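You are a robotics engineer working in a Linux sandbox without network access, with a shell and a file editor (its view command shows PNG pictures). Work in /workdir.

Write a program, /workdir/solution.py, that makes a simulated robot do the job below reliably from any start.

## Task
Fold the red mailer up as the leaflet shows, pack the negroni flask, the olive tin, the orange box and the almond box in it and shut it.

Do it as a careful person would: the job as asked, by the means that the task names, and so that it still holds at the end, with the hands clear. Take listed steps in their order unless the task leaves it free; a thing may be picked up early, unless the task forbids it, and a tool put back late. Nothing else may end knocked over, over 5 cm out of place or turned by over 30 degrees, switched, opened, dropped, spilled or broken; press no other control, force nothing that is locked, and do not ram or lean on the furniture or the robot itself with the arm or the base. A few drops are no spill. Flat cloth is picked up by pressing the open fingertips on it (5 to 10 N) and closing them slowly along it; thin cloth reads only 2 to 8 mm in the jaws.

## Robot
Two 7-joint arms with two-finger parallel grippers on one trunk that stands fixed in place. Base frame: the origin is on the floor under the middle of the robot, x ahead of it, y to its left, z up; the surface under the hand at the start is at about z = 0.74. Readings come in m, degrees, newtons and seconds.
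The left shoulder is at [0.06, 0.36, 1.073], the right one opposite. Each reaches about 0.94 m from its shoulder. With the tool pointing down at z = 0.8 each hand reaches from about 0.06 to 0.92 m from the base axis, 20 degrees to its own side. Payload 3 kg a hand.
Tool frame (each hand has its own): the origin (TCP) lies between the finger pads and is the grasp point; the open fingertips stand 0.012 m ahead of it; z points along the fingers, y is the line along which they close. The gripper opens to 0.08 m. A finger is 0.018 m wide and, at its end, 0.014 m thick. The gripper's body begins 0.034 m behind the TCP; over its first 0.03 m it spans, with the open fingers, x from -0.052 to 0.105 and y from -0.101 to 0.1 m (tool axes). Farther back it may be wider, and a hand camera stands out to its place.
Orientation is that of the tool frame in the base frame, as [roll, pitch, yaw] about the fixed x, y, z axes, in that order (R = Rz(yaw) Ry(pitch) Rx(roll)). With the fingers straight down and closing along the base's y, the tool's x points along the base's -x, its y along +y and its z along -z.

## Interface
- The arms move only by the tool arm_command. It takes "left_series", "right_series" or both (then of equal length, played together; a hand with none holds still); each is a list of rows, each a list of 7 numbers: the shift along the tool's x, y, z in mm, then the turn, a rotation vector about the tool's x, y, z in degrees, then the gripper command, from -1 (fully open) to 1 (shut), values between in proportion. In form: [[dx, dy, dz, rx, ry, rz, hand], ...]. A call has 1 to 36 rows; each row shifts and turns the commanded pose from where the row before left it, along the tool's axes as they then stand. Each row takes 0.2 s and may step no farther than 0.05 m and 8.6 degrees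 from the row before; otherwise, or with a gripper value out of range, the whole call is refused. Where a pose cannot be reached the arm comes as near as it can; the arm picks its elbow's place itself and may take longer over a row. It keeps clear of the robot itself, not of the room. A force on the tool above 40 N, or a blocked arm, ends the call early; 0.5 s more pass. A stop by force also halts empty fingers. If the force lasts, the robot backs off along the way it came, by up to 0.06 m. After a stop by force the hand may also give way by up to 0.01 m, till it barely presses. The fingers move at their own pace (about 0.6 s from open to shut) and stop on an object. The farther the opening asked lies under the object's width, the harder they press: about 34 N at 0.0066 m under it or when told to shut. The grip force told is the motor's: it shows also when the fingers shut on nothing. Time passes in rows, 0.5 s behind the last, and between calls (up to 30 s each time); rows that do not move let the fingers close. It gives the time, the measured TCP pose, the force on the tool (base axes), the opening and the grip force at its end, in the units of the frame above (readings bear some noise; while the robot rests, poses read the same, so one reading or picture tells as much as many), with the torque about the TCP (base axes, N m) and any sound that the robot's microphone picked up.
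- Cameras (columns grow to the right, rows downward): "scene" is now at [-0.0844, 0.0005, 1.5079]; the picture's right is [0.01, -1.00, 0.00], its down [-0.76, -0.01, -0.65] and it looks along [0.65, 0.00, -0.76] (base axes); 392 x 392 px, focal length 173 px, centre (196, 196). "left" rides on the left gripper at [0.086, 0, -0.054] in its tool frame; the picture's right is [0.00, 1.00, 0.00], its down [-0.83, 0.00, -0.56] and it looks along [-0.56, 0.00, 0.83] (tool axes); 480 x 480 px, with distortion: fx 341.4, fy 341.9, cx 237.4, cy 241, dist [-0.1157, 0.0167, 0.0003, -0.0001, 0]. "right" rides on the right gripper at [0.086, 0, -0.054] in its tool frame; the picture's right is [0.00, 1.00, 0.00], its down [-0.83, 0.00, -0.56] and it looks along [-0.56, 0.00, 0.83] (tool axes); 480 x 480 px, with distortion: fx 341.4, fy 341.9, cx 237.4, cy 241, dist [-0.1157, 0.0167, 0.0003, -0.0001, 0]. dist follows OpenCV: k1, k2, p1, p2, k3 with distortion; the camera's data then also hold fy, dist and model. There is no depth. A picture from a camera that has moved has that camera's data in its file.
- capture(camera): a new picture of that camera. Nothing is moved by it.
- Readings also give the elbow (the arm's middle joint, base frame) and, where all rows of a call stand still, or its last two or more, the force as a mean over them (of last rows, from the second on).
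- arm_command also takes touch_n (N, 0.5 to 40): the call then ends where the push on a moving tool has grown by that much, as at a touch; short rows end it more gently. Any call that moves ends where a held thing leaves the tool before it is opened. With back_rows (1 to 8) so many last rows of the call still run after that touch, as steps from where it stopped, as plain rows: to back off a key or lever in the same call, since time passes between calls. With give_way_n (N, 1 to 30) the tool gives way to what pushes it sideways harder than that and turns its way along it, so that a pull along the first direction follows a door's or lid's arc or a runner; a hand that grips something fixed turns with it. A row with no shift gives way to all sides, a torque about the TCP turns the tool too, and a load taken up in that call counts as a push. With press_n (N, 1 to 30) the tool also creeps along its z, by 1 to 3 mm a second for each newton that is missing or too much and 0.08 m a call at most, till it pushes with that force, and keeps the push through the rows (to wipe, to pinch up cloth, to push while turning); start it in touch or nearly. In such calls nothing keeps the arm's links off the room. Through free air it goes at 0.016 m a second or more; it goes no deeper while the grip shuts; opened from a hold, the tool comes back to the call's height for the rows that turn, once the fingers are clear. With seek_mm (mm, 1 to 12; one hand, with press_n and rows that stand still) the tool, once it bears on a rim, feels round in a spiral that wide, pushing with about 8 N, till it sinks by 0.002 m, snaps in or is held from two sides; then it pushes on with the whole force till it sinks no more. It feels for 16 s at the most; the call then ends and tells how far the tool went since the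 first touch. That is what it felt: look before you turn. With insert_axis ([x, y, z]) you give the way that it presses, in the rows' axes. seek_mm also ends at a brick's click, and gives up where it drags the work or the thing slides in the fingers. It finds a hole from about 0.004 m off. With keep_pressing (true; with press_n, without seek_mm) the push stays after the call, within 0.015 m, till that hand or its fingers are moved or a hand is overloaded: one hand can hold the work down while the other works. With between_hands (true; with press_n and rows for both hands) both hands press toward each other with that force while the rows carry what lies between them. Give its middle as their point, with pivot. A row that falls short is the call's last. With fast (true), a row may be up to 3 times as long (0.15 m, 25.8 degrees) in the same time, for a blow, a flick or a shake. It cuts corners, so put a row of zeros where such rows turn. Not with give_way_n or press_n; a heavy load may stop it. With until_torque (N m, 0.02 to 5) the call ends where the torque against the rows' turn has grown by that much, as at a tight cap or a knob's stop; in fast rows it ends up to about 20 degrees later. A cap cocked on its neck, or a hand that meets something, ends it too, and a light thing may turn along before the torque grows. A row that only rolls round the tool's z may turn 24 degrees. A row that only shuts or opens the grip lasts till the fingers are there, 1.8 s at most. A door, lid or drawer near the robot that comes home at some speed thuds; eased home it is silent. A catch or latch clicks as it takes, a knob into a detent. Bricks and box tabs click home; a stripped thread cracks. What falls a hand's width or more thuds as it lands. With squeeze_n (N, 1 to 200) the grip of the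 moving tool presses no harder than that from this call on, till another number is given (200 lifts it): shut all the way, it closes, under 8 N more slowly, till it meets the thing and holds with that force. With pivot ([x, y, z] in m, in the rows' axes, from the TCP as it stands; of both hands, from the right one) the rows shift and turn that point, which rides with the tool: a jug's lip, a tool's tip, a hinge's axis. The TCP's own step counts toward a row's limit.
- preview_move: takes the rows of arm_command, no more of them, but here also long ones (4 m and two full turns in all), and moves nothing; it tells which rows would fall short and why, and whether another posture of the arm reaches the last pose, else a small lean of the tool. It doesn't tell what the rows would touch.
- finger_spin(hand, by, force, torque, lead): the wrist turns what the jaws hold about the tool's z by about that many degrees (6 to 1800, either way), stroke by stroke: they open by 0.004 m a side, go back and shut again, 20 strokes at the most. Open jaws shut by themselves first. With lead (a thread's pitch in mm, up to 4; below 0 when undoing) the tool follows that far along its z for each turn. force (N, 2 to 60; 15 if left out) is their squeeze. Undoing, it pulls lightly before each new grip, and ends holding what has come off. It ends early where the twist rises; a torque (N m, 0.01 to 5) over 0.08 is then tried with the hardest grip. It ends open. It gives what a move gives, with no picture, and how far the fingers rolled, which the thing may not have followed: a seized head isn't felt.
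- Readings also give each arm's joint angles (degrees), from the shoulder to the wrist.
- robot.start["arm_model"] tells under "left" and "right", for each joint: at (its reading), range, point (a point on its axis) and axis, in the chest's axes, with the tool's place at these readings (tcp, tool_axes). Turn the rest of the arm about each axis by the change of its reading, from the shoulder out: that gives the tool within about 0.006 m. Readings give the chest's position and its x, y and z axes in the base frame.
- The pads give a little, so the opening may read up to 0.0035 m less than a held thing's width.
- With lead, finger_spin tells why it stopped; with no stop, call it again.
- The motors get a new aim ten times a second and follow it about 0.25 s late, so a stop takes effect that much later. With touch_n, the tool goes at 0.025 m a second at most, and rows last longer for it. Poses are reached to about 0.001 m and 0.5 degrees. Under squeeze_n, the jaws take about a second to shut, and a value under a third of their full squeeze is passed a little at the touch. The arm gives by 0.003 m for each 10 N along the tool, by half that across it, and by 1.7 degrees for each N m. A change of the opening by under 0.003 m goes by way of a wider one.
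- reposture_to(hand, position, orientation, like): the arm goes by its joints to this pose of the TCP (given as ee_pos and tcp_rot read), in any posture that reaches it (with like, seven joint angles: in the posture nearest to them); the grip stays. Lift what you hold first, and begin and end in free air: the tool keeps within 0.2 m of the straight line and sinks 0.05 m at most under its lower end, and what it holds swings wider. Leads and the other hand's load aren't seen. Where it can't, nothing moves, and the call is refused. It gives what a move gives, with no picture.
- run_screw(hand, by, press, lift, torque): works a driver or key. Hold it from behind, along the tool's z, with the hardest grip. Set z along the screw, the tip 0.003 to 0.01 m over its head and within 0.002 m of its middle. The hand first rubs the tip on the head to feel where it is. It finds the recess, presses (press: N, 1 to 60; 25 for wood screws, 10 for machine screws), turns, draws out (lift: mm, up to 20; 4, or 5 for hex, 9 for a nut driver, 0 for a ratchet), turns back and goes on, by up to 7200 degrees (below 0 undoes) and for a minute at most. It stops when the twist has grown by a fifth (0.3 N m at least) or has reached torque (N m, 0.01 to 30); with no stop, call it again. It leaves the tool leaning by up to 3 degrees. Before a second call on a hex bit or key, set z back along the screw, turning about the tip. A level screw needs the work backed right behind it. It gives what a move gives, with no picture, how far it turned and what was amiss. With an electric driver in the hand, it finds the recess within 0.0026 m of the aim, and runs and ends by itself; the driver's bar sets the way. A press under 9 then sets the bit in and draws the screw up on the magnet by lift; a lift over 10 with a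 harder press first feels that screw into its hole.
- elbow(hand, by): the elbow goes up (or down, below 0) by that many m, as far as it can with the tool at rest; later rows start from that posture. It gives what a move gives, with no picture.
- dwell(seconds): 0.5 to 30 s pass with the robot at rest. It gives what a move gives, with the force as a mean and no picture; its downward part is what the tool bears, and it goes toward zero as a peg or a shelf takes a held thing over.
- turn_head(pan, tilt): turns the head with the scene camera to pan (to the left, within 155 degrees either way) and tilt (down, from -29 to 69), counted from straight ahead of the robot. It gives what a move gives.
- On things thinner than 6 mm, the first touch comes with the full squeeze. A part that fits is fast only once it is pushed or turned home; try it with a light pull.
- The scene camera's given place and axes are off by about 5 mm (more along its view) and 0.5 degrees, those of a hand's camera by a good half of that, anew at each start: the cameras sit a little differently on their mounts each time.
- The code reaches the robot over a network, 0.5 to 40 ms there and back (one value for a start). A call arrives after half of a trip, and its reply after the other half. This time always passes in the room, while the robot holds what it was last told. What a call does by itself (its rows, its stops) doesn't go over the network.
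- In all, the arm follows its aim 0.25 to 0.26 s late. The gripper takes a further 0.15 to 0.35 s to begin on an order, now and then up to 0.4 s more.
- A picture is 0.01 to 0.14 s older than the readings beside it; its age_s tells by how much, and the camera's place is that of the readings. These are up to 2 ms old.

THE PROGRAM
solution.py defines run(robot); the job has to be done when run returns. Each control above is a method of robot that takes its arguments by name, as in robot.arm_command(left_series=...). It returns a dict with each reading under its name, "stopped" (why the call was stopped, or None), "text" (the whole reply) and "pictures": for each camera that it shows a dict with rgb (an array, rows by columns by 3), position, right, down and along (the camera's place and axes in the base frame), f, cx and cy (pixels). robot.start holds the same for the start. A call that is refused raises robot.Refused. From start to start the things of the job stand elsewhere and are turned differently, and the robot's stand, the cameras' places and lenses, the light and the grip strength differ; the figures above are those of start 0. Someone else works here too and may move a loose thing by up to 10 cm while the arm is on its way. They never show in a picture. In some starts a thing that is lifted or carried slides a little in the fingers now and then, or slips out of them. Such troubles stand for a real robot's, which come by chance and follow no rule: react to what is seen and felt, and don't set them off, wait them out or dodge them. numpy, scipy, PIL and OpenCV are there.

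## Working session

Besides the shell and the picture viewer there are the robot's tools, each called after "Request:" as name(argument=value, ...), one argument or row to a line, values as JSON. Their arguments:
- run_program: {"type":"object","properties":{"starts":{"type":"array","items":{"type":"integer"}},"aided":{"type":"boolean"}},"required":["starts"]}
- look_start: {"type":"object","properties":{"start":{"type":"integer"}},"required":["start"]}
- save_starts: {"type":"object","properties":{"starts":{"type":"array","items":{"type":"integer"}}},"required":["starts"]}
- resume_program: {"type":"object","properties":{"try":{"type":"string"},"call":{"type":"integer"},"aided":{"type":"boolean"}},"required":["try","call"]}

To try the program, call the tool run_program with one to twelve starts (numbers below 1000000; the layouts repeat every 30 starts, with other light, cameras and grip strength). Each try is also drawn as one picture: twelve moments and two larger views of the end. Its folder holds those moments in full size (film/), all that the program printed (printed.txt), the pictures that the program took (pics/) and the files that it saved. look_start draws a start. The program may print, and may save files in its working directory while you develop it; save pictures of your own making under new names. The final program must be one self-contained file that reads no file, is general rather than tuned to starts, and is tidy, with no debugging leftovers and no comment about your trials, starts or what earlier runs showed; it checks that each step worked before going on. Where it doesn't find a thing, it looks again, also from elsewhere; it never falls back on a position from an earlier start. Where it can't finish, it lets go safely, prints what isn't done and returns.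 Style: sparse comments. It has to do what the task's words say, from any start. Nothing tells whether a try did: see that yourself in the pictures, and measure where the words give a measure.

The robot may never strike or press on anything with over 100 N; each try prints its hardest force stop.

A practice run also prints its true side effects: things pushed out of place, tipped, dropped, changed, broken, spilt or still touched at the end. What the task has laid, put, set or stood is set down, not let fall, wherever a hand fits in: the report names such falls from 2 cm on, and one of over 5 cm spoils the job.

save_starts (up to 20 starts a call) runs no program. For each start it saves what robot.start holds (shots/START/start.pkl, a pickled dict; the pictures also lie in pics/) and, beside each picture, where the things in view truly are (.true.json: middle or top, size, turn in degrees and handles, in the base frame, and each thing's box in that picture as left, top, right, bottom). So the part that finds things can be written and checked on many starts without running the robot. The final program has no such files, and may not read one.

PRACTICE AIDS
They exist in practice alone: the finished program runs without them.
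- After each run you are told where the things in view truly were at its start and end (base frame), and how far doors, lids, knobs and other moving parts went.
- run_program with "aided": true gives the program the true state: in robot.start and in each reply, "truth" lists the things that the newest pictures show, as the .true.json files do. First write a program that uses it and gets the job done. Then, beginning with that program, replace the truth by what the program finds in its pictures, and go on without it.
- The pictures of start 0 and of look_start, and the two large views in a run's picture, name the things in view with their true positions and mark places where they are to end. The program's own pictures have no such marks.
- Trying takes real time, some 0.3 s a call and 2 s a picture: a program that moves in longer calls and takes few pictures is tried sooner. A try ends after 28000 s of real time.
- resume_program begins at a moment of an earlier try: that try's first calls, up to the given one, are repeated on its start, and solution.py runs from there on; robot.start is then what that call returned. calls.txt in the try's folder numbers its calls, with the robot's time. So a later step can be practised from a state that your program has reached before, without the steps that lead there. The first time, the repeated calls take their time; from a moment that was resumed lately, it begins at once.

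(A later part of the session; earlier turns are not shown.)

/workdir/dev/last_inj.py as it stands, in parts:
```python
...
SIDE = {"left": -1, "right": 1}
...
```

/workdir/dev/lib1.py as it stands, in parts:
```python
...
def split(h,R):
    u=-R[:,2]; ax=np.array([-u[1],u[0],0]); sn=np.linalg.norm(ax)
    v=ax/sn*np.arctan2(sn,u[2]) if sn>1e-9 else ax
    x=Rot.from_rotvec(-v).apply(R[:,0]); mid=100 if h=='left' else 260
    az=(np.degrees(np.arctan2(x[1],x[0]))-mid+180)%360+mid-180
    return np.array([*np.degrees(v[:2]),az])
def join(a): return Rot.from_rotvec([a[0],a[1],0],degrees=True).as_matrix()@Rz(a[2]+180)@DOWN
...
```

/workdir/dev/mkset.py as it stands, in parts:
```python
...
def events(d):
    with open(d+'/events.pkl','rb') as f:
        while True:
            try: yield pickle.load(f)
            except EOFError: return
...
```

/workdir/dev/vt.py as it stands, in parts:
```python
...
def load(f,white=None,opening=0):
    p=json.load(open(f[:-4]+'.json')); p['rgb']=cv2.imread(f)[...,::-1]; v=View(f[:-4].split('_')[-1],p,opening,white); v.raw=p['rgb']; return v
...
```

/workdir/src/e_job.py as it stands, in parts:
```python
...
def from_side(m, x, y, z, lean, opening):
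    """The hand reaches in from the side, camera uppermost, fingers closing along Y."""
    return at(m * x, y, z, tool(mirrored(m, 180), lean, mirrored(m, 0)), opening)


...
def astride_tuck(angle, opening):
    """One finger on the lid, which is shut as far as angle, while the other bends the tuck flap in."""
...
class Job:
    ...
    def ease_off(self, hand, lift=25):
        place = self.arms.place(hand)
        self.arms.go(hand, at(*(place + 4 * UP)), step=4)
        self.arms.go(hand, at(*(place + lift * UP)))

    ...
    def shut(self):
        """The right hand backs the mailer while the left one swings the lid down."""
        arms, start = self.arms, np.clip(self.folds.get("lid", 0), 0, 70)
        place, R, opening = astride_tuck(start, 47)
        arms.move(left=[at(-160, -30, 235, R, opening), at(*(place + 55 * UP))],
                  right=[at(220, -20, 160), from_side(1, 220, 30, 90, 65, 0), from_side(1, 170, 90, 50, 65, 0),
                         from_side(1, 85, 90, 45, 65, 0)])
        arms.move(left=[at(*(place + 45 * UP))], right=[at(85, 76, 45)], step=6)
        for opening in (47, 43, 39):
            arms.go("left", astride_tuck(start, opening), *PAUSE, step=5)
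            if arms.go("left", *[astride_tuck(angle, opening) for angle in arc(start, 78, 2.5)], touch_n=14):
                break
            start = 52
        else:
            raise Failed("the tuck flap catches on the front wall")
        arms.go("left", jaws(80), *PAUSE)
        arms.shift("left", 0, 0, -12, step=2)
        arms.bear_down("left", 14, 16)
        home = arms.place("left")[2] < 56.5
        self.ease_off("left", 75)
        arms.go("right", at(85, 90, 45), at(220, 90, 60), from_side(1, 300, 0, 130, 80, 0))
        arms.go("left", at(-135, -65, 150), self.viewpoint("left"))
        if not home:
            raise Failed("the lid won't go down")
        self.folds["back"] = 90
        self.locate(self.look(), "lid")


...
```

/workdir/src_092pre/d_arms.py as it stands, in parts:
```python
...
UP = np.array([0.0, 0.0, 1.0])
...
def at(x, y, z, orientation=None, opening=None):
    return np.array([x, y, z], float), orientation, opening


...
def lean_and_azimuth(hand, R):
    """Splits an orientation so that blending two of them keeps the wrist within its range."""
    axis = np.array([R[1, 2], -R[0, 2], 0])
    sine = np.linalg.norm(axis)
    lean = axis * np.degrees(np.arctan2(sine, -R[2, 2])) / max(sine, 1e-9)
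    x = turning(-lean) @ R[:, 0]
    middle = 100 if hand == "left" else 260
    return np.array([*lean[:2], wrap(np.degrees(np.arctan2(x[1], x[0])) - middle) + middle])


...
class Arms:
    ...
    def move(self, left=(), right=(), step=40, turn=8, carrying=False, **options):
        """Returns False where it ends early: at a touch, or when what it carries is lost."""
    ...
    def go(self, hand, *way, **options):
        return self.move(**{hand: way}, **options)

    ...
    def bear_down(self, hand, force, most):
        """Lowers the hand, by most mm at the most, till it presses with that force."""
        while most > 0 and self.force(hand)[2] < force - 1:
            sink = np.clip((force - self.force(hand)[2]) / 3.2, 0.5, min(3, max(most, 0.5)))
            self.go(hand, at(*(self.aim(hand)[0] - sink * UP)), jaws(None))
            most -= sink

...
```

```bash
cd /workdir; python3 - <<'E'
import pickle
for r in ('099_start151','099_start145','098_start151'):
    evs=[]
    with open(f'runs/{r}/events.pkl','rb') as f:
        while True:
            try: evs.append(pickle.load(f))
            except EOFError: break
    for e in evs:
        if e['kind']=='loc' and e['n']>330:
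            T=e['truth']
            print(r,e['n'],{''.join(w[0] for w in k.split()):round(t['now'],1) for k,t in sorted(T.items()) if 'now' in t})
E
```

```text
099_start151 336 {'lfe': 89.5, 'liw': 97.8, 'llw': 1.3, 'low': 89.6, 'lwt': 81.4, 'rfe': 89.5, 'rlw': 1.4, 'row': 89.6, 'rwt': 80.8, 'tf': 0.6}
099_start151 346 {'lfe': 89.5, 'llw': -0.0, 'low': 89.6, 'lwt': 81.4, 'rfe': 89.5, 'riw': 98.4, 'rlw': 1.4, 'row': 89.6, 'rwt': 80.8, 'tf': 60.4}
099_start151 365 {'liw': 97.7, 'llw': -0.0, 'low': 89.6, 'lwt': 81.5, 'l': 0.5, 'rlw': 48.8, 'row': 89.6, 'rwt': 80.8, 'tf': 60.1}
099_start151 381 {'lfe': 89.5, 'llw': -0.0, 'low': 89.6, 'lwt': 81.6, 'rfe': 89.5, 'riw': 98.4, 'rlw': 92.7, 'row': 89.6, 'rwt': 80.8, 'tf': 60.0}
099_start151 397 {'lfe': 89.5, 'liw': 97.6, 'llw': 92.8, 'low': 89.6, 'lwt': 81.7, 'rfe': 89.5, 'rlw': 92.6, 'row': 89.6, 'rwt': 80.8, 'tf': 59.8}
099_start151 416 {'liw': 97.5, 'llw': 92.7, 'low': 89.6, 'lwt': 81.7, 'l': 6.5, 'riw': 98.3, 'rlw': 92.5, 'row': 89.6, 'rwt': 80.9, 'tf': 60.5}
099_start151 431 {'liw': 97.5, 'llw': 92.7, 'low': 89.6, 'lwt': 81.7, 'l': 6.5, 'riw': 98.3, 'rlw': 92.5, 'row': 89.6, 'rwt': 80.9, 'tf': 60.5}
099_start145 340 {'lfe': 89.5, 'liw': 97.9, 'llw': 0.4, 'low': 89.6, 'lwt': 81.3, 'rfe': 89.5, 'rlw': 1.3, 'row': 89.6, 'rwt': 80.7, 'tf': 0.7}
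099_start145 350 {'lfe': 89.5, 'liw': 97.9, 'llw': 0.4, 'lwt': 81.3, 'rfe': 89.5, 'riw': 98.5, 'rlw': 1.3, 'row': 89.6, 'rwt': 80.7, 'tf': 55.1}
099_start145 369 {'liw': 97.8, 'llw': 0.4, 'low': 89.6, 'lwt': 81.4, 'l': 0.8, 'riw': 98.5, 'rlw': 48.6, 'row': 89.6, 'rwt': 80.7, 'tf': 54.9}
099_start145 385 {'liw': 97.8, 'llw': 0.4, 'low': 89.6, 'lwt': 81.5, 'l': -1.0, 'riw': 98.5, 'rlw': 93.4, 'row': 89.6, 'rwt': 80.8, 'tf': 54.7}
099_start145 401 {'liw': 97.7, 'llw': 93.4, 'low': 89.6, 'lwt': 81.5, 'l': -1.2, 'riw': 98.5, 'rlw': 93.3, 'row': 89.6, 'rwt': 80.8, 'tf': 54.5}
099_start145 424 {'bw': 89.6, 'fw': 90.2, 'liw': 97.6, 'llw': 93.3, 'low': 89.6, 'lwt': 81.6, 'l': 92.7, 'riw': 98.4, 'row': 89.6, 'rwt': 80.8, 'tf': 86.7}
098_start151 334 {'bw': 86.0, 'fw': 89.2, 'llw': 1.3, 'low': 89.6, 'lwt': 81.5, 'l': 0.5, 'rlw': 1.4, 'row': 89.6, 'rwt': 81.0, 'tf': 0.6}
098_start151 344 {'liw': 97.8, 'llw': 1.3, 'low': 89.6, 'lwt': 81.5, 'l': 0.9, 'riw': 98.2, 'rlw': 1.4, 'row': 89.6, 'rwt': 81.0, 'tf': 60.1}
098_start151 360 {'liw': 97.7, 'llw': 1.3, 'low': 89.6, 'lwt': 81.5, 'l': -1.4, 'riw': 98.2, 'rlw': 93.5, 'row': 89.6, 'rwt': 81.1, 'tf': 59.8}
098_start151 376 {'liw': 97.7, 'llw': 93.6, 'low': 89.6, 'lwt': 81.6, 'l': -1.2, 'riw': 98.1, 'rlw': 93.5, 'row': 89.6, 'rwt': 81.1, 'tf': 59.7}
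098_start151 393 {'bw': 90.9, 'fw': 89.1, 'liw': 97.7, 'llw': 93.6, 'low': 89.6, 'lwt': 81.6, 'l': 91.4, 'riw': 98.1, 'rlw': 93.5, 'row': 89.6, 'rwt': 81.1, 'tf': 88.1}
098_start151 405 {'bw': 90.9, 'fw': 89.1, 'liw': 97.7, 'llw': 93.6, 'low': 89.6, 'lwt': 81.6, 'l': 91.4, 'riw': 98.1, 'rlw': 93.5, 'row': 89.6, 'rwt': 81.1}
098_start151 422 {'bw': 90.9, 'fw': 89.1, 'liw': 97.7, 'llw': 93.5, 'low': 89.6, 'lwt': 81.6, 'l': 91.4, 'riw': 98.1, 'rlw': 93.4, 'row': 89.6, 'rwt': 81.1, 'tf': 88.1}
098_start151 434 {'bw': 90.9, 'fw': 89.1, 'llw': 93.5, 'low': 89.6, 'lwt': 81.6, 'l': 91.4, 'rlw': 93.4, 'row': 89.6, 'rwt': 81.1}
098_start151 451 {'bw': 90.7, 'fw': 89.1, 'liw': 97.7, 'llw': 93.5, 'low': 89.6, 'lwt': 81.6, 'l': 91.6, 'riw': 98.1, 'rlw': 93.4, 'row': 89.6, 'rwt': 81.1, 'tf': 87.8}
```

```bash
cd /workdir; python3 - <<'E'
from PIL import Image
d='runs/099_start151/pics/'
ims=[Image.open(d+n).convert('RGB') for n in ('446_left.png','447_right.png')]
s=Image.open(d+'454_scene.png').convert('RGB').crop((130,110,280,260)).resize((480,480),Image.LANCZOS)
ims+= [s]+[Image.open(d+n).convert('RGB') for n in ('462_left.png','463_right.png','465_left.png')]
o=Image.new('RGB',(1440,960))
for i,im in enumerate(ims): o.paste(im,(i%3*480,i//3*480))
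o.save('dev/v.png')
E
tail -45 runs/099_start151/joints.txt; grep -n "slide\|Sliding" runs/099_start151/trace.txt | cut -c1-200
```

```text
379 684s [ 17  -4  10 140   5  40 -49] [ 13  -5  15 142   6  40 -45]
382 691s [-6 49  7 89 69 75 44] [ 16  33  15 119 -75  21  99]
383 693s [-6 49  7 90 70 74 44] [ 17  34  14 119 -77  20 101]
384 694s [-6 49  7 90 70 74 44] [ 17  34  14 119 -77  20 101]
385 695s [-6 49  7 90 70 74 44] [ 17  34  14 119 -77  20 101]
386 696s [-2 48 10 92 73 69 44] [ 17  34  14 119 -77  20 101]
387 700s [ -1  39  12 108  78  64  37] [ 17  34  14 119 -77  20 101]
388 702s [  1  41  14 105  79  62  39] [ 17  34  14 119 -77  20 101]
389 704s [  1  41  14 105  79  62  38] [ 17  34  14 119 -77  20 102]
390 707s [-11  36   7 112  70  74  34] [ 17  34  14 119 -77  20 102]
391 708s [-11  36   7 112  70  74  34] [ 17  34  14 119 -76  20 100]
392 709s [-11  36   7 112  70  74  34] [ 16  32  14 120 -74  20  99]
393 711s [-11  36   7 112  70  74  34] [  2   3  11 150 -67   8  81]
394 712s [-12  25   7 124  71  75  33] [  2   3  11 150 -67   8  81]
395 718s [  6  -3  20 140   6  40 -52] [ 14  -5  14 142   6  40 -44]
398 726s [ 20  28  17  99  -4  40 -56] [-1 49 14 99 78 55 37]
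399 727s [ 20  28  17  99  -4  39 -56] [ -1  48  14 103  79  55  35]
400 730s [ 21  31  16 101  -6  34 -55] [ -1  48  14 103  79  55  35]
401 735s [ 25  29  14 116  -9  21 -48] [ -1  48  14 103  79  55  35]
402 738s [ 26  29  13 115 -10  20 -48] [ -1  48  14 103  79  55  35]
403 739s [ 27  29  12 116 -12  19 -46] [ -1  48  14 103  79  55  35]
405 741s [ 27  29  12 116 -12  19 -46] [ -1  48  14 103  79  55  35]
406 744s [ 22  17  17 121  -7  25 -50] [ -7  41  11 108  75  61  36]
407 745s [ 20   6  19 115  -1  42 -54] [ -7  41  11 108  75  61  36]
408 747s [ 20   6  19 115  -1  42 -54] [ -8  14  12 112  69  70  59]
409 749s [  4  -2   2 111   2  92   6] [ -8  14  12 112  69  70  59]
410 752s [  4  -2   2 111   2  92   6] [ -6  -2  12 111   2  92   6]
411 755s [-10  18  -8 120  64  86  39] [-18  18   1 120  63  84  40]
414 759s [  4  -2   2 112   2  92   6] [ -4  -2  11 111   2  92   6]
417 774s [ 27  20  12 109   4  37 -68] [ -84   86   66  139  -55   27 -209]
418 775s [ 27  20  12 109   4  37 -68] [ -89   99   67  138  -69   35 -209]
420 777s [ 27  20  12 109   4  37 -68] [ -89   99   67  138  -69   35 -209]
421 778s [ 26  16  12 109   5  42 -68] [ -93   98   69  140  -68   38 -209]
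422 779s [ 26  12  12 106   5  48 -68] [ -93   98   69  140  -68   38 -209]
423 781s [ 26  12  12 106   5  48 -68] [ -93   90   96  143  -49   46 -199]
424 783s [ 11  -1  -5 111   2  93   6] [ -93   90   95  143  -49   46 -200]
425 790s [ 11  -1  -5 111   2  93   6] [ -6  -1  12 111   2  92   6]
426 793s [ -3  14 -16 126  64  87  36] [-19  14   0 127  62  84  38]
429 797s [ 11  -2  -4 111   2  92   6] [ -5  -2  11 111   2  92   6]
432 812s [ 34  21   4 109   8  36 -71] [ -83   85   66  140  -54   26 -209]
433 813s [ 34  21   4 109   8  36 -71] [ -88   99   67  138  -69   35 -209]
435 815s [ 34  21   4 109   8  36 -71] [ -88   99   67  138  -69   35 -209]
436 817s [ 33  16   4 109   8  40 -71] [ -93   99   70  140  -68   39 -209]
437 818s [ 33  13   4 104   7  49 -69] [ -93   99   70  140  -67   39 -209]
438 819s [ 33  13   4 104   7  49 -69] [ -93   90   96  143  -49   46 -199]
70:69 slide:1043 L[478 197 16]F[0 1 1]w0 R[686 55 16]F[0 0 0]w0 box[524 119 0]-124t0 
71:70 slide:1044 L[476 197 5]F[0 0 6]w0 R[688 60 5]F[-1 0 5]w0 box[524 119 1]-124t0 
72:71 slide:1046 L[438 86 5]F[-1 4 11]w0 R[649 -53 5]F[2 2 4]w0 box[494 15 1]-123t0 
73:72 slide:1048 L[479 108 6]F[-2 0 6]w13 R[629 -96 6]F[-1 -1 4]w0 box[511 22 0]-138t0 STOP stopped in row 11 (left hand): the force on the tool passed its limit at 40 N (the reading
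74:73 slide:1053 L[481 111 41]F[-1 0 0]w0 R[629 -95 39]F[1 0 0]w0 box[510 21 1]-138t0 
77:77 slide:1043 L[485 109 16]F[1 0 0]w0 R[652 -77 13]F[0 0 1]w0 box[510 21 1]-138t0 
78:78 slide:1044 L[483 110 5]F[-1 1 7]w0 R[655 -77 5]F[-3 0 6]w0 box[510 21 1]-138t0 
79:79 slide:1046 L[468 104 5]F[2 0 5]w0 R[640 -84 5]F[1 1 5]w0 box[497 16 1]-138t0 
80:80 slide:1048 L[570 112 5]F[-4 2 11]w0 R[573 -140 5]F[3 0 7]w0 box[526 20 1]-168t0 
81:81 slide:1053 L[569 111 38]F[0 -1 0]w0 R[572 -141 38]F[0 0 0]w0 box[526 20 1]-168t0 
87:91 slide:1043 L[547 110 14]F[0 1 0]w0 R[598 -138 13]F[0 1 1]w0 box[526 20 1]-168t0 
88:92 slide:1044 L[548 107 5]F[0 1 4]w0 R[599 -142 6]F[-1 0 2]w0 box[526 19 0]-169t0 
89:93 slide:1046 L[548 107 5]F[-1 0 4]w0 R[599 -142 6]F[0 0 2]w0 box[526 19 1]-169t0 
90:94 slide:1048 L[414 2 5]F[1 4 9]w0 R[403 -251 6]F[2 0 4]w0 box[396 -77 1]-178t0 
91:95 slide:1053 L[413 2 39]F[0 1 0]w0 R[403 -252 43]F[0 0 -1]w0 box[396 -78 1]-178t0 
94:99 slide:1043 L[430 4 13]F[-1 0 1]w0 R[438 -241 12]F[-1 0 1]w0 box[396 -78 1]-178t0 
95:100 slide:1044 L[433 6 6]F[0 -3 3]w0 R[444 -248 5]F[-2 4 6]w0 box[397 -79 1]-177t0 
96:101 slide:1046 L[433 6 6]F[0 -3 4]w0 R[444 -248 5]F[-1 4 6]w0 box[397 -79 1]-177t0 
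97:102 slide:1048 L[426 19 5]F[0 0 4]w0 R[424 -237 5]F[2 -2 5]w0 box[388 -67 1]-179t0 
98:103 slide:1053 L[425 20 40]F[0 -1 0]w0 R[421 -236 39]F[-1 0 0]w0 box[387 -67 1]-180t0 
```

View /workdir/dev/v.png

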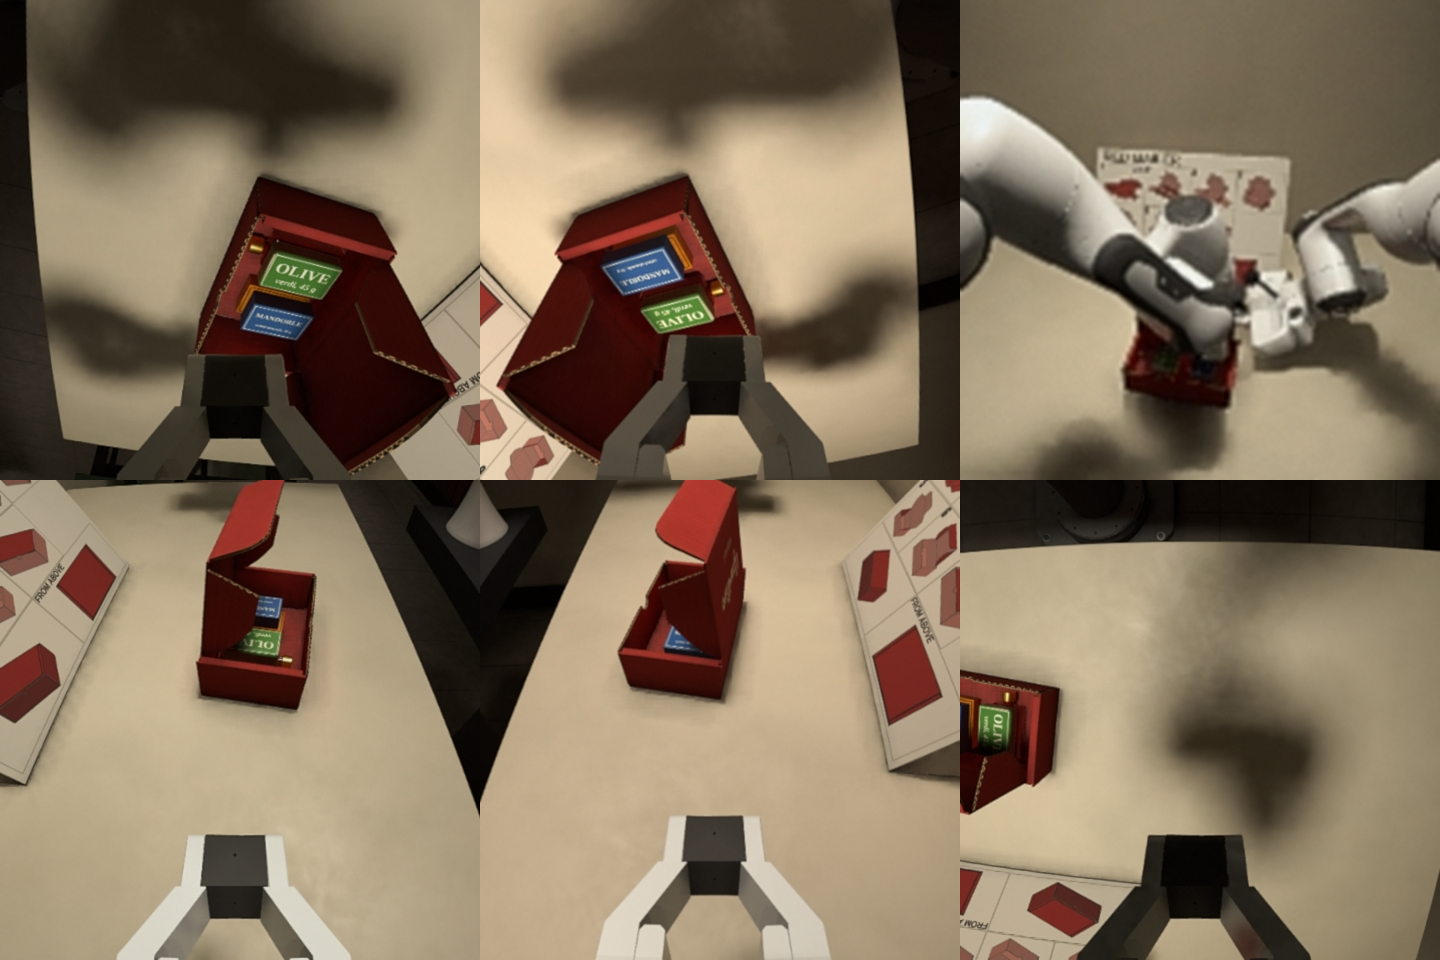

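```bash
cd /workdir; cp -r src src_099; python3 - <<'E'
p='src/d_arms.py'; s=open(p).read()
s=s.replace('middle = 100 if hand == "left" else 260','middle = 180 + 60 * SIDE[hand]')
open(p,'w').write(s)
p='src/e_job.py'; s=open(p).read()
a=s.index('        """The right hand backs the mailer'); b=s.index('        for opening in (47, 43, 39):')
s=s[:a]+'''        """The right hand holds the mailer down by its side wall while the left one swings the lid."""
        arms, start = self.arms, np.clip(self.folds.get("lid", 0), 0, 70)
        place, R, opening = astride_tuck(start, 48)

        def at_wall(x, z):
            return from_side(1, x, 10, z, 73, 0)

        arms.move(left=[at(-160, -30, 235, R, opening), at(*(place + 55 * UP))],
                  right=[at(220, -20, 160), at_wall(220, 110), at_wall(115, 82)])
        arms.move(left=[at(*(place + 45 * UP))], right=[at_wall(95, 80)], step=6)
        arms.go("right", at_wall(95, 66), step=2, touch_n=4)
        arms.bear_down("right", 12, 5)
'''+s[b:]
s=s.replace('for opening in (47, 43, 39):','for opening in (48, 44, 40):')
s=s.replace('''        arms.go("right", at(85, 90, 45), at(220, 90, 60), from_side(1, 300, 0, 130, 80, 0))
''','''        self.ease_off("right", 12)
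        arms.go("right", from_side(1, 300, 0, 130, 80, 0))
''')
open(p,'w').write(s)
s=open('dev/inj.py').read().replace('(47, 43, 39)','(48, 44, 40)').replace(',47)',',48)'); open('dev/inj.py','w').write(s)
E
SCENE=0 dev/b
```

```text
(no output)
```

Request:
run_program(
  starts=[155,157,159,161],
  aided=true,
)

```text
start 155: the program ran to its end; ended at 696 s after 393 calls; force stops 0; side effects: none; picture: runs/100_start155/film.png
truly, at the start (base frame, m): red mailer middle [0.53, -0.036, 0.741], turned 153.0 degrees; negroni flask middle [0.469, 0.287, 0.749], turned 148.0 degrees; red mailer inside top [0.528, -0.039, 0.743], turned 153.0 degrees; olive tin middle [0.678, 0.28, 0.749], turned 39.0 degrees; orange box middle [0.753, -0.289, 0.749], turned 155.0 degrees; almond box middle [0.47, -0.42, 0.75], turned 77.0 degrees; red mailer tuck flap middle [0.412, -0.266, 0.741], turned to -0.0 degrees (shut 90.0, open 0.0); red mailer left lid wing middle [0.546, -0.243, 0.741], turned to 0.0 degrees (shut 90.0, open 0.0); red mailer lid middle [0.45, -0.192, 0.741], turned to -0.0 degrees (shut 90.0, open 0.0); red mailer front wall middle [0.57, 0.043, 0.741], turned to 0.0 degrees (shut 90.0, open 0.0); red mailer right front ear middle [0.462, 0.097, 0.741], turned to -0.0 degrees (shut 90.0, open 0.0); red mailer left back ear middle [0.598, -0.169, 0.741], turned to 0.0 degrees (shut 90.0, open 0.0); red mailer back wall middle [0.49, -0.115, 0.741], turned to -0.0 degrees (shut 90.0, open 0.0); red mailer right lid wing middle [0.353, -0.143, 0.741], turned to 0.0 degrees (shut 90.0, open 0.0); red mailer left front ear middle [0.678, -0.014, 0.741], turned to -0.0 degrees (shut 90.0, open 0.0); red mailer right back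 ear middle [0.383, -0.058, 0.741], turned to 0.0 degrees (shut 90.0, open 0.0)
truly, at the end (base frame, m): red mailer left wall top middle [0.596, 0.086, 0.801], turned to 80.3 degrees (shut 90.0, open 0.0); red mailer left lid wing middle [0.596, 0.077, 0.776], turned to 93.0 degrees (shut 90.0, open 0.0); red mailer left outer wall middle [0.596, 0.09, 0.771], turned to 89.6 degrees (shut 90.0, open 0.0); red mailer left inner wall middle [0.596, 0.083, 0.773], turned to 98.9 degrees (shut 90.0, open 0.0); red mailer right wall top middle [0.587, -0.104, 0.801], turned to 81.8 degrees (shut 90.0, open 0.0); red mailer right outer wall middle [0.587, -0.107, 0.771], turned to 89.6 degrees (shut 90.0, open 0.0); red mailer lid middle [0.592, -0.009, 0.798], turned to 91.2 degrees (shut 90.0, open 0.0); red mailer right inner wall middle [0.588, -0.1, 0.772], turned to 97.4 degrees (shut 90.0, open 0.0); red mailer front wall middle [0.532, -0.006, 0.771], turned to 89.1 degrees (shut 90.0, open 0.0); red mailer tuck flap middle [0.536, -0.006, 0.77], turned to 88.4 degrees (shut 90.0, open 0.0); red mailer right lid wing middle [0.588, -0.095, 0.776], turned to 92.9 degrees (shut 90.0, open 0.0); red mailer back wall middle [0.65, -0.012, 0.771], turned to 91.1 degrees (shut 90.0, open 0.0); leaflet middle [0.942, -0.057, 0.873], turned -86.0 degrees
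truly, parts that move: red mailer tuck flap turns from 90 (shut) to 0 (open) degrees: -0 at the start, -0 to 113.8 on the way, 88.4 at the end; red mailer left lid wing turns from 90 (shut) to 0 (open) degrees: 0 at the start, -0.9 to 172 on the way, 93 at the end; red mailer lid turns from 90 (shut) to 0 (open) degrees: -0 at the start, -4.8 to 91.2 on the way, 91.2 at the end; red mailer front wall turns from 90 (shut) to 0 (open) degrees: 0 at the start, 0 to 156 on the way, 89.1 at the end; red mailer right front ear turns from 90 (shut) to 0 (open) degrees: -0 at the start, -60.7 to 150 on the way, 89.5 at the end; red mailer left back ear turns from 90 (shut) to 0 (open) degrees: 0 at the start, -31.3 to 149.7 on the way, 89.5 at the end; red mailer back wall turns from 90 (shut) to 0 (open) degrees: -0 at the start, -0.2 to 150 on the way, 91.1 at the end; red mailer right lid wing turns from 90 (shut) to 0 (open) degrees: 0 at the start, 0 to 172 on the way, 92.9 at the end

start 157: the program ran to its end; ended at 814 s after 456 calls; force stops 0; side effects: none; picture: runs/100_start157/film.png
truly, at the start (base frame, m): red mailer middle [0.668, -0.166, 0.741], turned -3.0 degrees; negroni flask middle [0.498, 0.148, 0.749], turned 34.0 degrees; red mailer inside top [0.668, -0.162, 0.743], turned -3.0 degrees; olive tin middle [0.628, 0.185, 0.749], turned 133.0 degrees; orange box middle [0.712, -0.486, 0.749], turned 122.0 degrees; almond box middle [0.626, -0.362, 0.75], turned 29.0 degrees; red mailer left front ear middle [0.543, -0.247, 0.741], turned to -0.0 degrees (shut 90.0, open 0.0); red mailer left inner wall middle [0.475, -0.156, 0.741], turned to 0.0 degrees (shut 90.0, open 0.0); red mailer left wall top middle [0.507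, -0.158, 0.741], turned to 0.0 degrees (shut 90.0, open 0.0); red mailer left outer wall middle [0.54, -0.159, 0.741], turned to -0.0 degrees (shut 90.0, open 0.0); red mailer left lid wing middle [0.568, 0.016, 0.741], turned to 0.0 degrees (shut 90.0, open 0.0); red mailer front wall middle [0.664, -0.254, 0.741], turned to 0.0 degrees (shut 90.0, open 0.0); red mailer left back ear middle [0.552, -0.073, 0.741], turned to 0.0 degrees (shut 90.0, open 0.0); red mailer lid middle [0.677, 0.01, 0.741], turned to -0.0 degrees (shut 90.0, open 0.0); red mailer tuck flap middle [0.681, 0.093, 0.741], turned to -0.0 degrees (shut 90.0, open 0.0); red mailer back wall middle [0.673, -0.077, 0.741], turned to -0.0 degrees (shut 90.0, open 0.0)
truly, at the end (base frame, m): red mailer left wall top middle [0.599, 0.091, 0.801], turned to 81.7 degrees (shut 90.0, open 0.0); red mailer left lid wing middle [0.601, 0.081, 0.776], turned to 92.7 degrees (shut 90.0, open 0.0); red mailer left outer wall middle [0.599, 0.094, 0.771], turned to 89.6 degrees (shut 90.0, open 0.0); red mailer left inner wall middle [0.599, 0.087, 0.772], turned to 97.5 degrees (shut 90.0, open 0.0); red mailer right wall top middle [0.592, -0.1, 0.801], turned to 80.4 degrees (shut 90.0, open 0.0); red mailer right outer wall middle [0.592, -0.103, 0.771], turned to 89.6 degrees (shut 90.0, open 0.0); red mailer lid middle [0.598, -0.005, 0.798], turned to 93.0 degrees (shut 90.0, open 0.0); red mailer front wall middle [0.536, -0.002, 0.771], turned to 88.9 degrees (shut 90.0, open 0.0); red mailer right inner wall middle [0.592, -0.096, 0.773], turned to 98.8 degrees (shut 90.0, open 0.0); red mailer tuck flap middle [0.54, -0.002, 0.77], turned to 86.3 degrees (shut 90.0, open 0.0); red mailer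 back wall middle [0.655, -0.007, 0.771], turned to 89.3 degrees (shut 90.0, open 0.0)
truly, parts that move: red mailer left front ear turns from 90 (shut) to 0 (open) degrees: -0 at the start, -62.4 to 150.2 on the way, 89.5 at the end; red mailer left inner wall turns from 90 (shut) to 0 (open) degrees: 0 at the start, 0 to 109.7 on the way, 97.5 at the end; red mailer left wall top turns from 90 (shut) to 0 (open) degrees: 0 at the start, -0.1 to 98.1 on the way, 81.7 at the end; red mailer left outer wall turns from 90 (shut) to 0 (open) degrees: -0 at the start, -1.9 to 90.4 on the way, 89.6 at the end; red mailer left lid wing turns from 90 (shut) to 0 (open) degrees: 0 at the start, -10.5 to 172 on the way, 92.7 at the end; red mailer front wall turns from 90 (shut) to 0 (open) degrees: 0 at the start, 0 to 156.2 on the way, 88.9 at the end; red mailer left back ear turns from 90 (shut) to 0 (open) degrees: 0 at the start, -32.7 to 148.9 on the way, 89.5 at the end; red mailer lid turns from 90 (shut) to 0 (open) degrees: -0 at the start, -4.3 to 93 on the way, 93 at the end

start 159: the program ran to its end; ended at 769 s after 425 calls; force stops 1, the hardest at 43 N; side effects: none; picture: runs/100_start159/film.png
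truly, at the start (base frame, m): red mailer middle [0.558, -0.069, 0.741], turned -113.0 degrees; negroni flask middle [0.62, 0.362, 0.749], turned 163.0 degrees; red mailer inside top [0.562, -0.07, 0.743], turned -113.0 degrees; olive tin middle [0.677, 0.205, 0.749], turned 125.0 degrees; orange box middle [0.712, -0.36, 0.749], turned -31.0 degrees; almond box middle [0.505, -0.383, 0.75], turned 136.0 degrees; red mailer right inner wall middle [0.482, -0.246, 0.741], turned to 0.0 degrees (shut 90.0, open 0.0); red mailer right wall top middle [0.494, -0.217, 0.741], turned to 0.0 degrees (shut 90.0, open 0.0); red mailer right outer wall middle [0.507, -0.186, 0.741], turned to -0.0 degrees (shut 90.0, open 0.0); red mailer right back ear middle [0.59, -0.215, 0.741], turned to 0.0 degrees (shut 90.0, open 0.0); red mailer left front ear middle [0.526, 0.077, 0.741], turned to -0.0 degrees (shut 90.0, open 0.0); red mailer right front ear middle [0.43, -0.145, 0.741], turned to -0.0 degrees (shut 90.0, open 0.0); red mailer left inner wall middle [0.635, 0.108, 0.741], turned to 0.0 degrees (shut 90.0, open 0.0); red mailer left wall top middle [0.622, 0.079, 0.741], turned to 0.0 degrees (shut 90.0, open 0.0); red mailer right lid wing middle [0.677, -0.239, 0.741], turned to 0.0 degrees (shut 90.0, open 0.0); red mailer left outer wall middle [0.609, 0.049, 0.741], turned to -0.0 degrees (shut 90.0, open 0.0)
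truly, at the end (base frame, m): red mailer middle [0.593, -0.008, 0.741], turned -95.0 degrees; red mailer left wall top middle [0.601, 0.087, 0.801], turned to 80.6 degrees (shut 90.0, open 0.0); red mailer left outer wall middle [0.601, 0.091, 0.771], turned to 89.6 degrees (shut 90.0, open 0.0); red mailer left inner wall middle [0.601, 0.084, 0.773], turned to 98.6 degrees (shut 90.0, open 0.0); red mailer left lid wing middle [0.605, 0.078, 0.776], turned to 93.2 degrees (shut 90.0, open 0.0); red mailer right wall top middle [0.586, -0.102, 0.801], turned to 81.3 degrees (shut 90.0, open 0.0); red mailer right outer wall middle [0.585, -0.106, 0.771], turned to 89.6 degrees (shut 90.0, open 0.0); red mailer lid middle [0.599, -0.008, 0.798], turned to 95.9 degrees (shut 90.0, open 0.0); red mailer right inner wall middle [0.586, -0.099, 0.773], turned to 97.9 degrees (shut 90.0, open 0.0); red mailer front wall middle [0.534, -0.003, 0.771], turned to 89.2 degrees (shut 90.0, open 0.0); red mailer tuck flap middle [0.54, -0.003, 0.77], turned to 83.1 degrees (shut 90.0, open 0.0); red mailer back wall middle [0.654, -0.013, 0.771], turned to 86.3 degrees (shut 90.0, open 0.0)
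truly, parts that move: red mailer right inner wall turns from 90 (shut) to 0 (open) degrees: 0 at the start, 0 to 107.7 on the way, 97.9 at the end; red mailer right wall top turns from 90 (shut) to 0 (open) degrees: 0 at the start, 0 to 97.1 on the way, 81.3 at the end; red mailer right outer wall turns from 90 (shut) to 0 (open) degrees: -0 at the start, -0.4 to 90.5 on the way, 89.6 at the end; red mailer right back ear turns from 90 (shut) to 0 (open) degrees: 0 at the start, -30 to 139.2 on the way, 89.5 at the end; red mailer left front ear turns from 90 (shut) to 0 (open) degrees: -0 at the start, -60 to 146.8 on the way, 89.5 at the end; red mailer right front ear turns from 90 (shut) to 0 (open) degrees: -0 at the start, -60 to 145.6 on the way, 89.5 at the end; red mailer left inner wall turns from 90 (shut) to 0 (open) degrees: 0 at the start, 0 to 108.7 on the way, 98.6 at the end; red mailer left wall top turns from 90 (shut) to 0 (open) degrees: 0 at the start, 0 to 99 on the way, 80.6 at the end
Trouble: stopped in row 9 (left hand): the force on the tool passed its limit at 43 N (the readings are from after the stop); the commanded pose is now the measured one

start 161: the program ran to its end; ended at 693 s after 387 calls; force stops 0; side effects: none; picture: runs/100_start161/film.png
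truly, at the start (base frame, m): red mailer middle [0.482, -0.017, 0.741], turned -97.0 degrees; negroni flask middle [0.531, 0.361, 0.749], turned -60.0 degrees; red mailer inside top [0.486, -0.017, 0.743], turned -97.0 degrees; olive tin middle [0.663, 0.244, 0.749], turned -61.0 degrees; orange box middle [0.517, -0.364, 0.749], turned -146.0 degrees; almond box middle [0.693, -0.383, 0.75], turned -96.0 degrees; red mailer left inner wall middle [0.505, 0.175, 0.741], turned to 0.0 degrees (shut 90.0, open 0.0); red mailer left wall top middle [0.501, 0.143, 0.741], turned to 0.0 degrees (shut 90.0, open 0.0); red mailer left back ear middle [0.583, 0.093, 0.741], turned to 0.0 degrees (shut 90.0, open 0.0); red mailer left outer wall middle [0.497, 0.11, 0.741], turned to -0.0 degrees (shut 90.0, open 0.0); red mailer right lid wing middle [0.644, -0.146, 0.741], turned to 0.0 degrees (shut 90.0, open 0.0); red mailer left lid wing middle [0.67, 0.07, 0.741], turned to 0.0 degrees (shut 90.0, open 0.0); red mailer right back ear middle [0.554, -0.147, 0.741], turned to 0.0 degrees (shut 90.0, open 0.0); red mailer right inner wall middle [0.459, -0.208, 0.741], turned to 0.0 degrees (shut 90.0, open 0.0); red mailer right wall top middle [0.463, -0.176, 0.741], turned to 0.0 degrees (shut 90.0, open 0.0); red mailer left front ear middle [0.41, 0.114, 0.741], turned to -0.0 degrees (shut 90.0, open 0.0)
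truly, at the end (base frame, m): red mailer middle [0.586, -0.012, 0.741], turned -91.0 degrees; red mailer left wall top middle [0.588, 0.083, 0.801], turned to 81.2 degrees (shut 90.0, open 0.0); red mailer left lid wing middle [0.589, 0.074, 0.776], turned to 92.8 degrees (shut 90.0, open 0.0); red mailer left outer wall middle [0.588, 0.086, 0.771], turned to 89.6 degrees (shut 90.0, open 0.0); red mailer left inner wall middle [0.588, 0.079, 0.773], turned to 98.0 degrees (shut 90.0, open 0.0); red mailer right wall top middle [0.583, -0.108, 0.801], turned to 81.4 degrees (shut 90.0, open 0.0); red mailer lid middle [0.587, -0.012, 0.798], turned to 91.9 degrees (shut 90.0, open 0.0); red mailer right outer wall middle [0.583, -0.111, 0.771], turned to 89.6 degrees (shut 90.0, open 0.0); red mailer front wall middle [0.526, -0.011, 0.771], turned to 88.9 degrees (shut 90.0, open 0.0); red mailer tuck flap middle [0.53, -0.011, 0.77], turned to 87.5 degrees (shut 90.0, open 0.0); red mailer right inner wall middle [0.583, -0.104, 0.773], turned to 97.8 degrees (shut 90.0, open 0.0); red mailer back wall middle [0.644, -0.014, 0.771], turned to 90.4 degrees (shut 90.0, open 0.0); leaflet middle [0.886, -0.032, 0.873], turned -94.0 degrees
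truly, parts that move: red mailer left inner wall turns from 90 (shut) to 0 (open) degrees: 0 at the start, 0 to 110.8 on the way, 98 at the end; red mailer left wall top turns from 90 (shut) to 0 (open) degrees: 0 at the start, -0.1 to 98.2 on the way, 81.2 at the end; red mailer left back ear turns from 90 (shut) to 0 (open) degrees: 0 at the start, -33 to 152.2 on the way, 89.5 at the end; red mailer left outer wall turns from 90 (shut) to 0 (open) degrees: -0 at the start, -1.8 to 90.4 on the way, 89.6 at the end; red mailer right lid wing turns from 90 (shut) to 0 (open) degrees: 0 at the start, 0 to 172 on the way, 92.7 at the end; red mailer left lid wing turns from 90 (shut) to 0 (open) degrees: 0 at the start, -1.2 to 172 on the way, 92.8 at the end; red mailer right back ear turns from 90 (shut) to 0 (open) degrees: 0 at the start, -33 to 141.2 on the way, 89.5 at the end; red mailer right inner wall turns from 90 (shut) to 0 (open) degrees: 0 at the start, 0 to 109.6 on the way, 97.8 at the end
```

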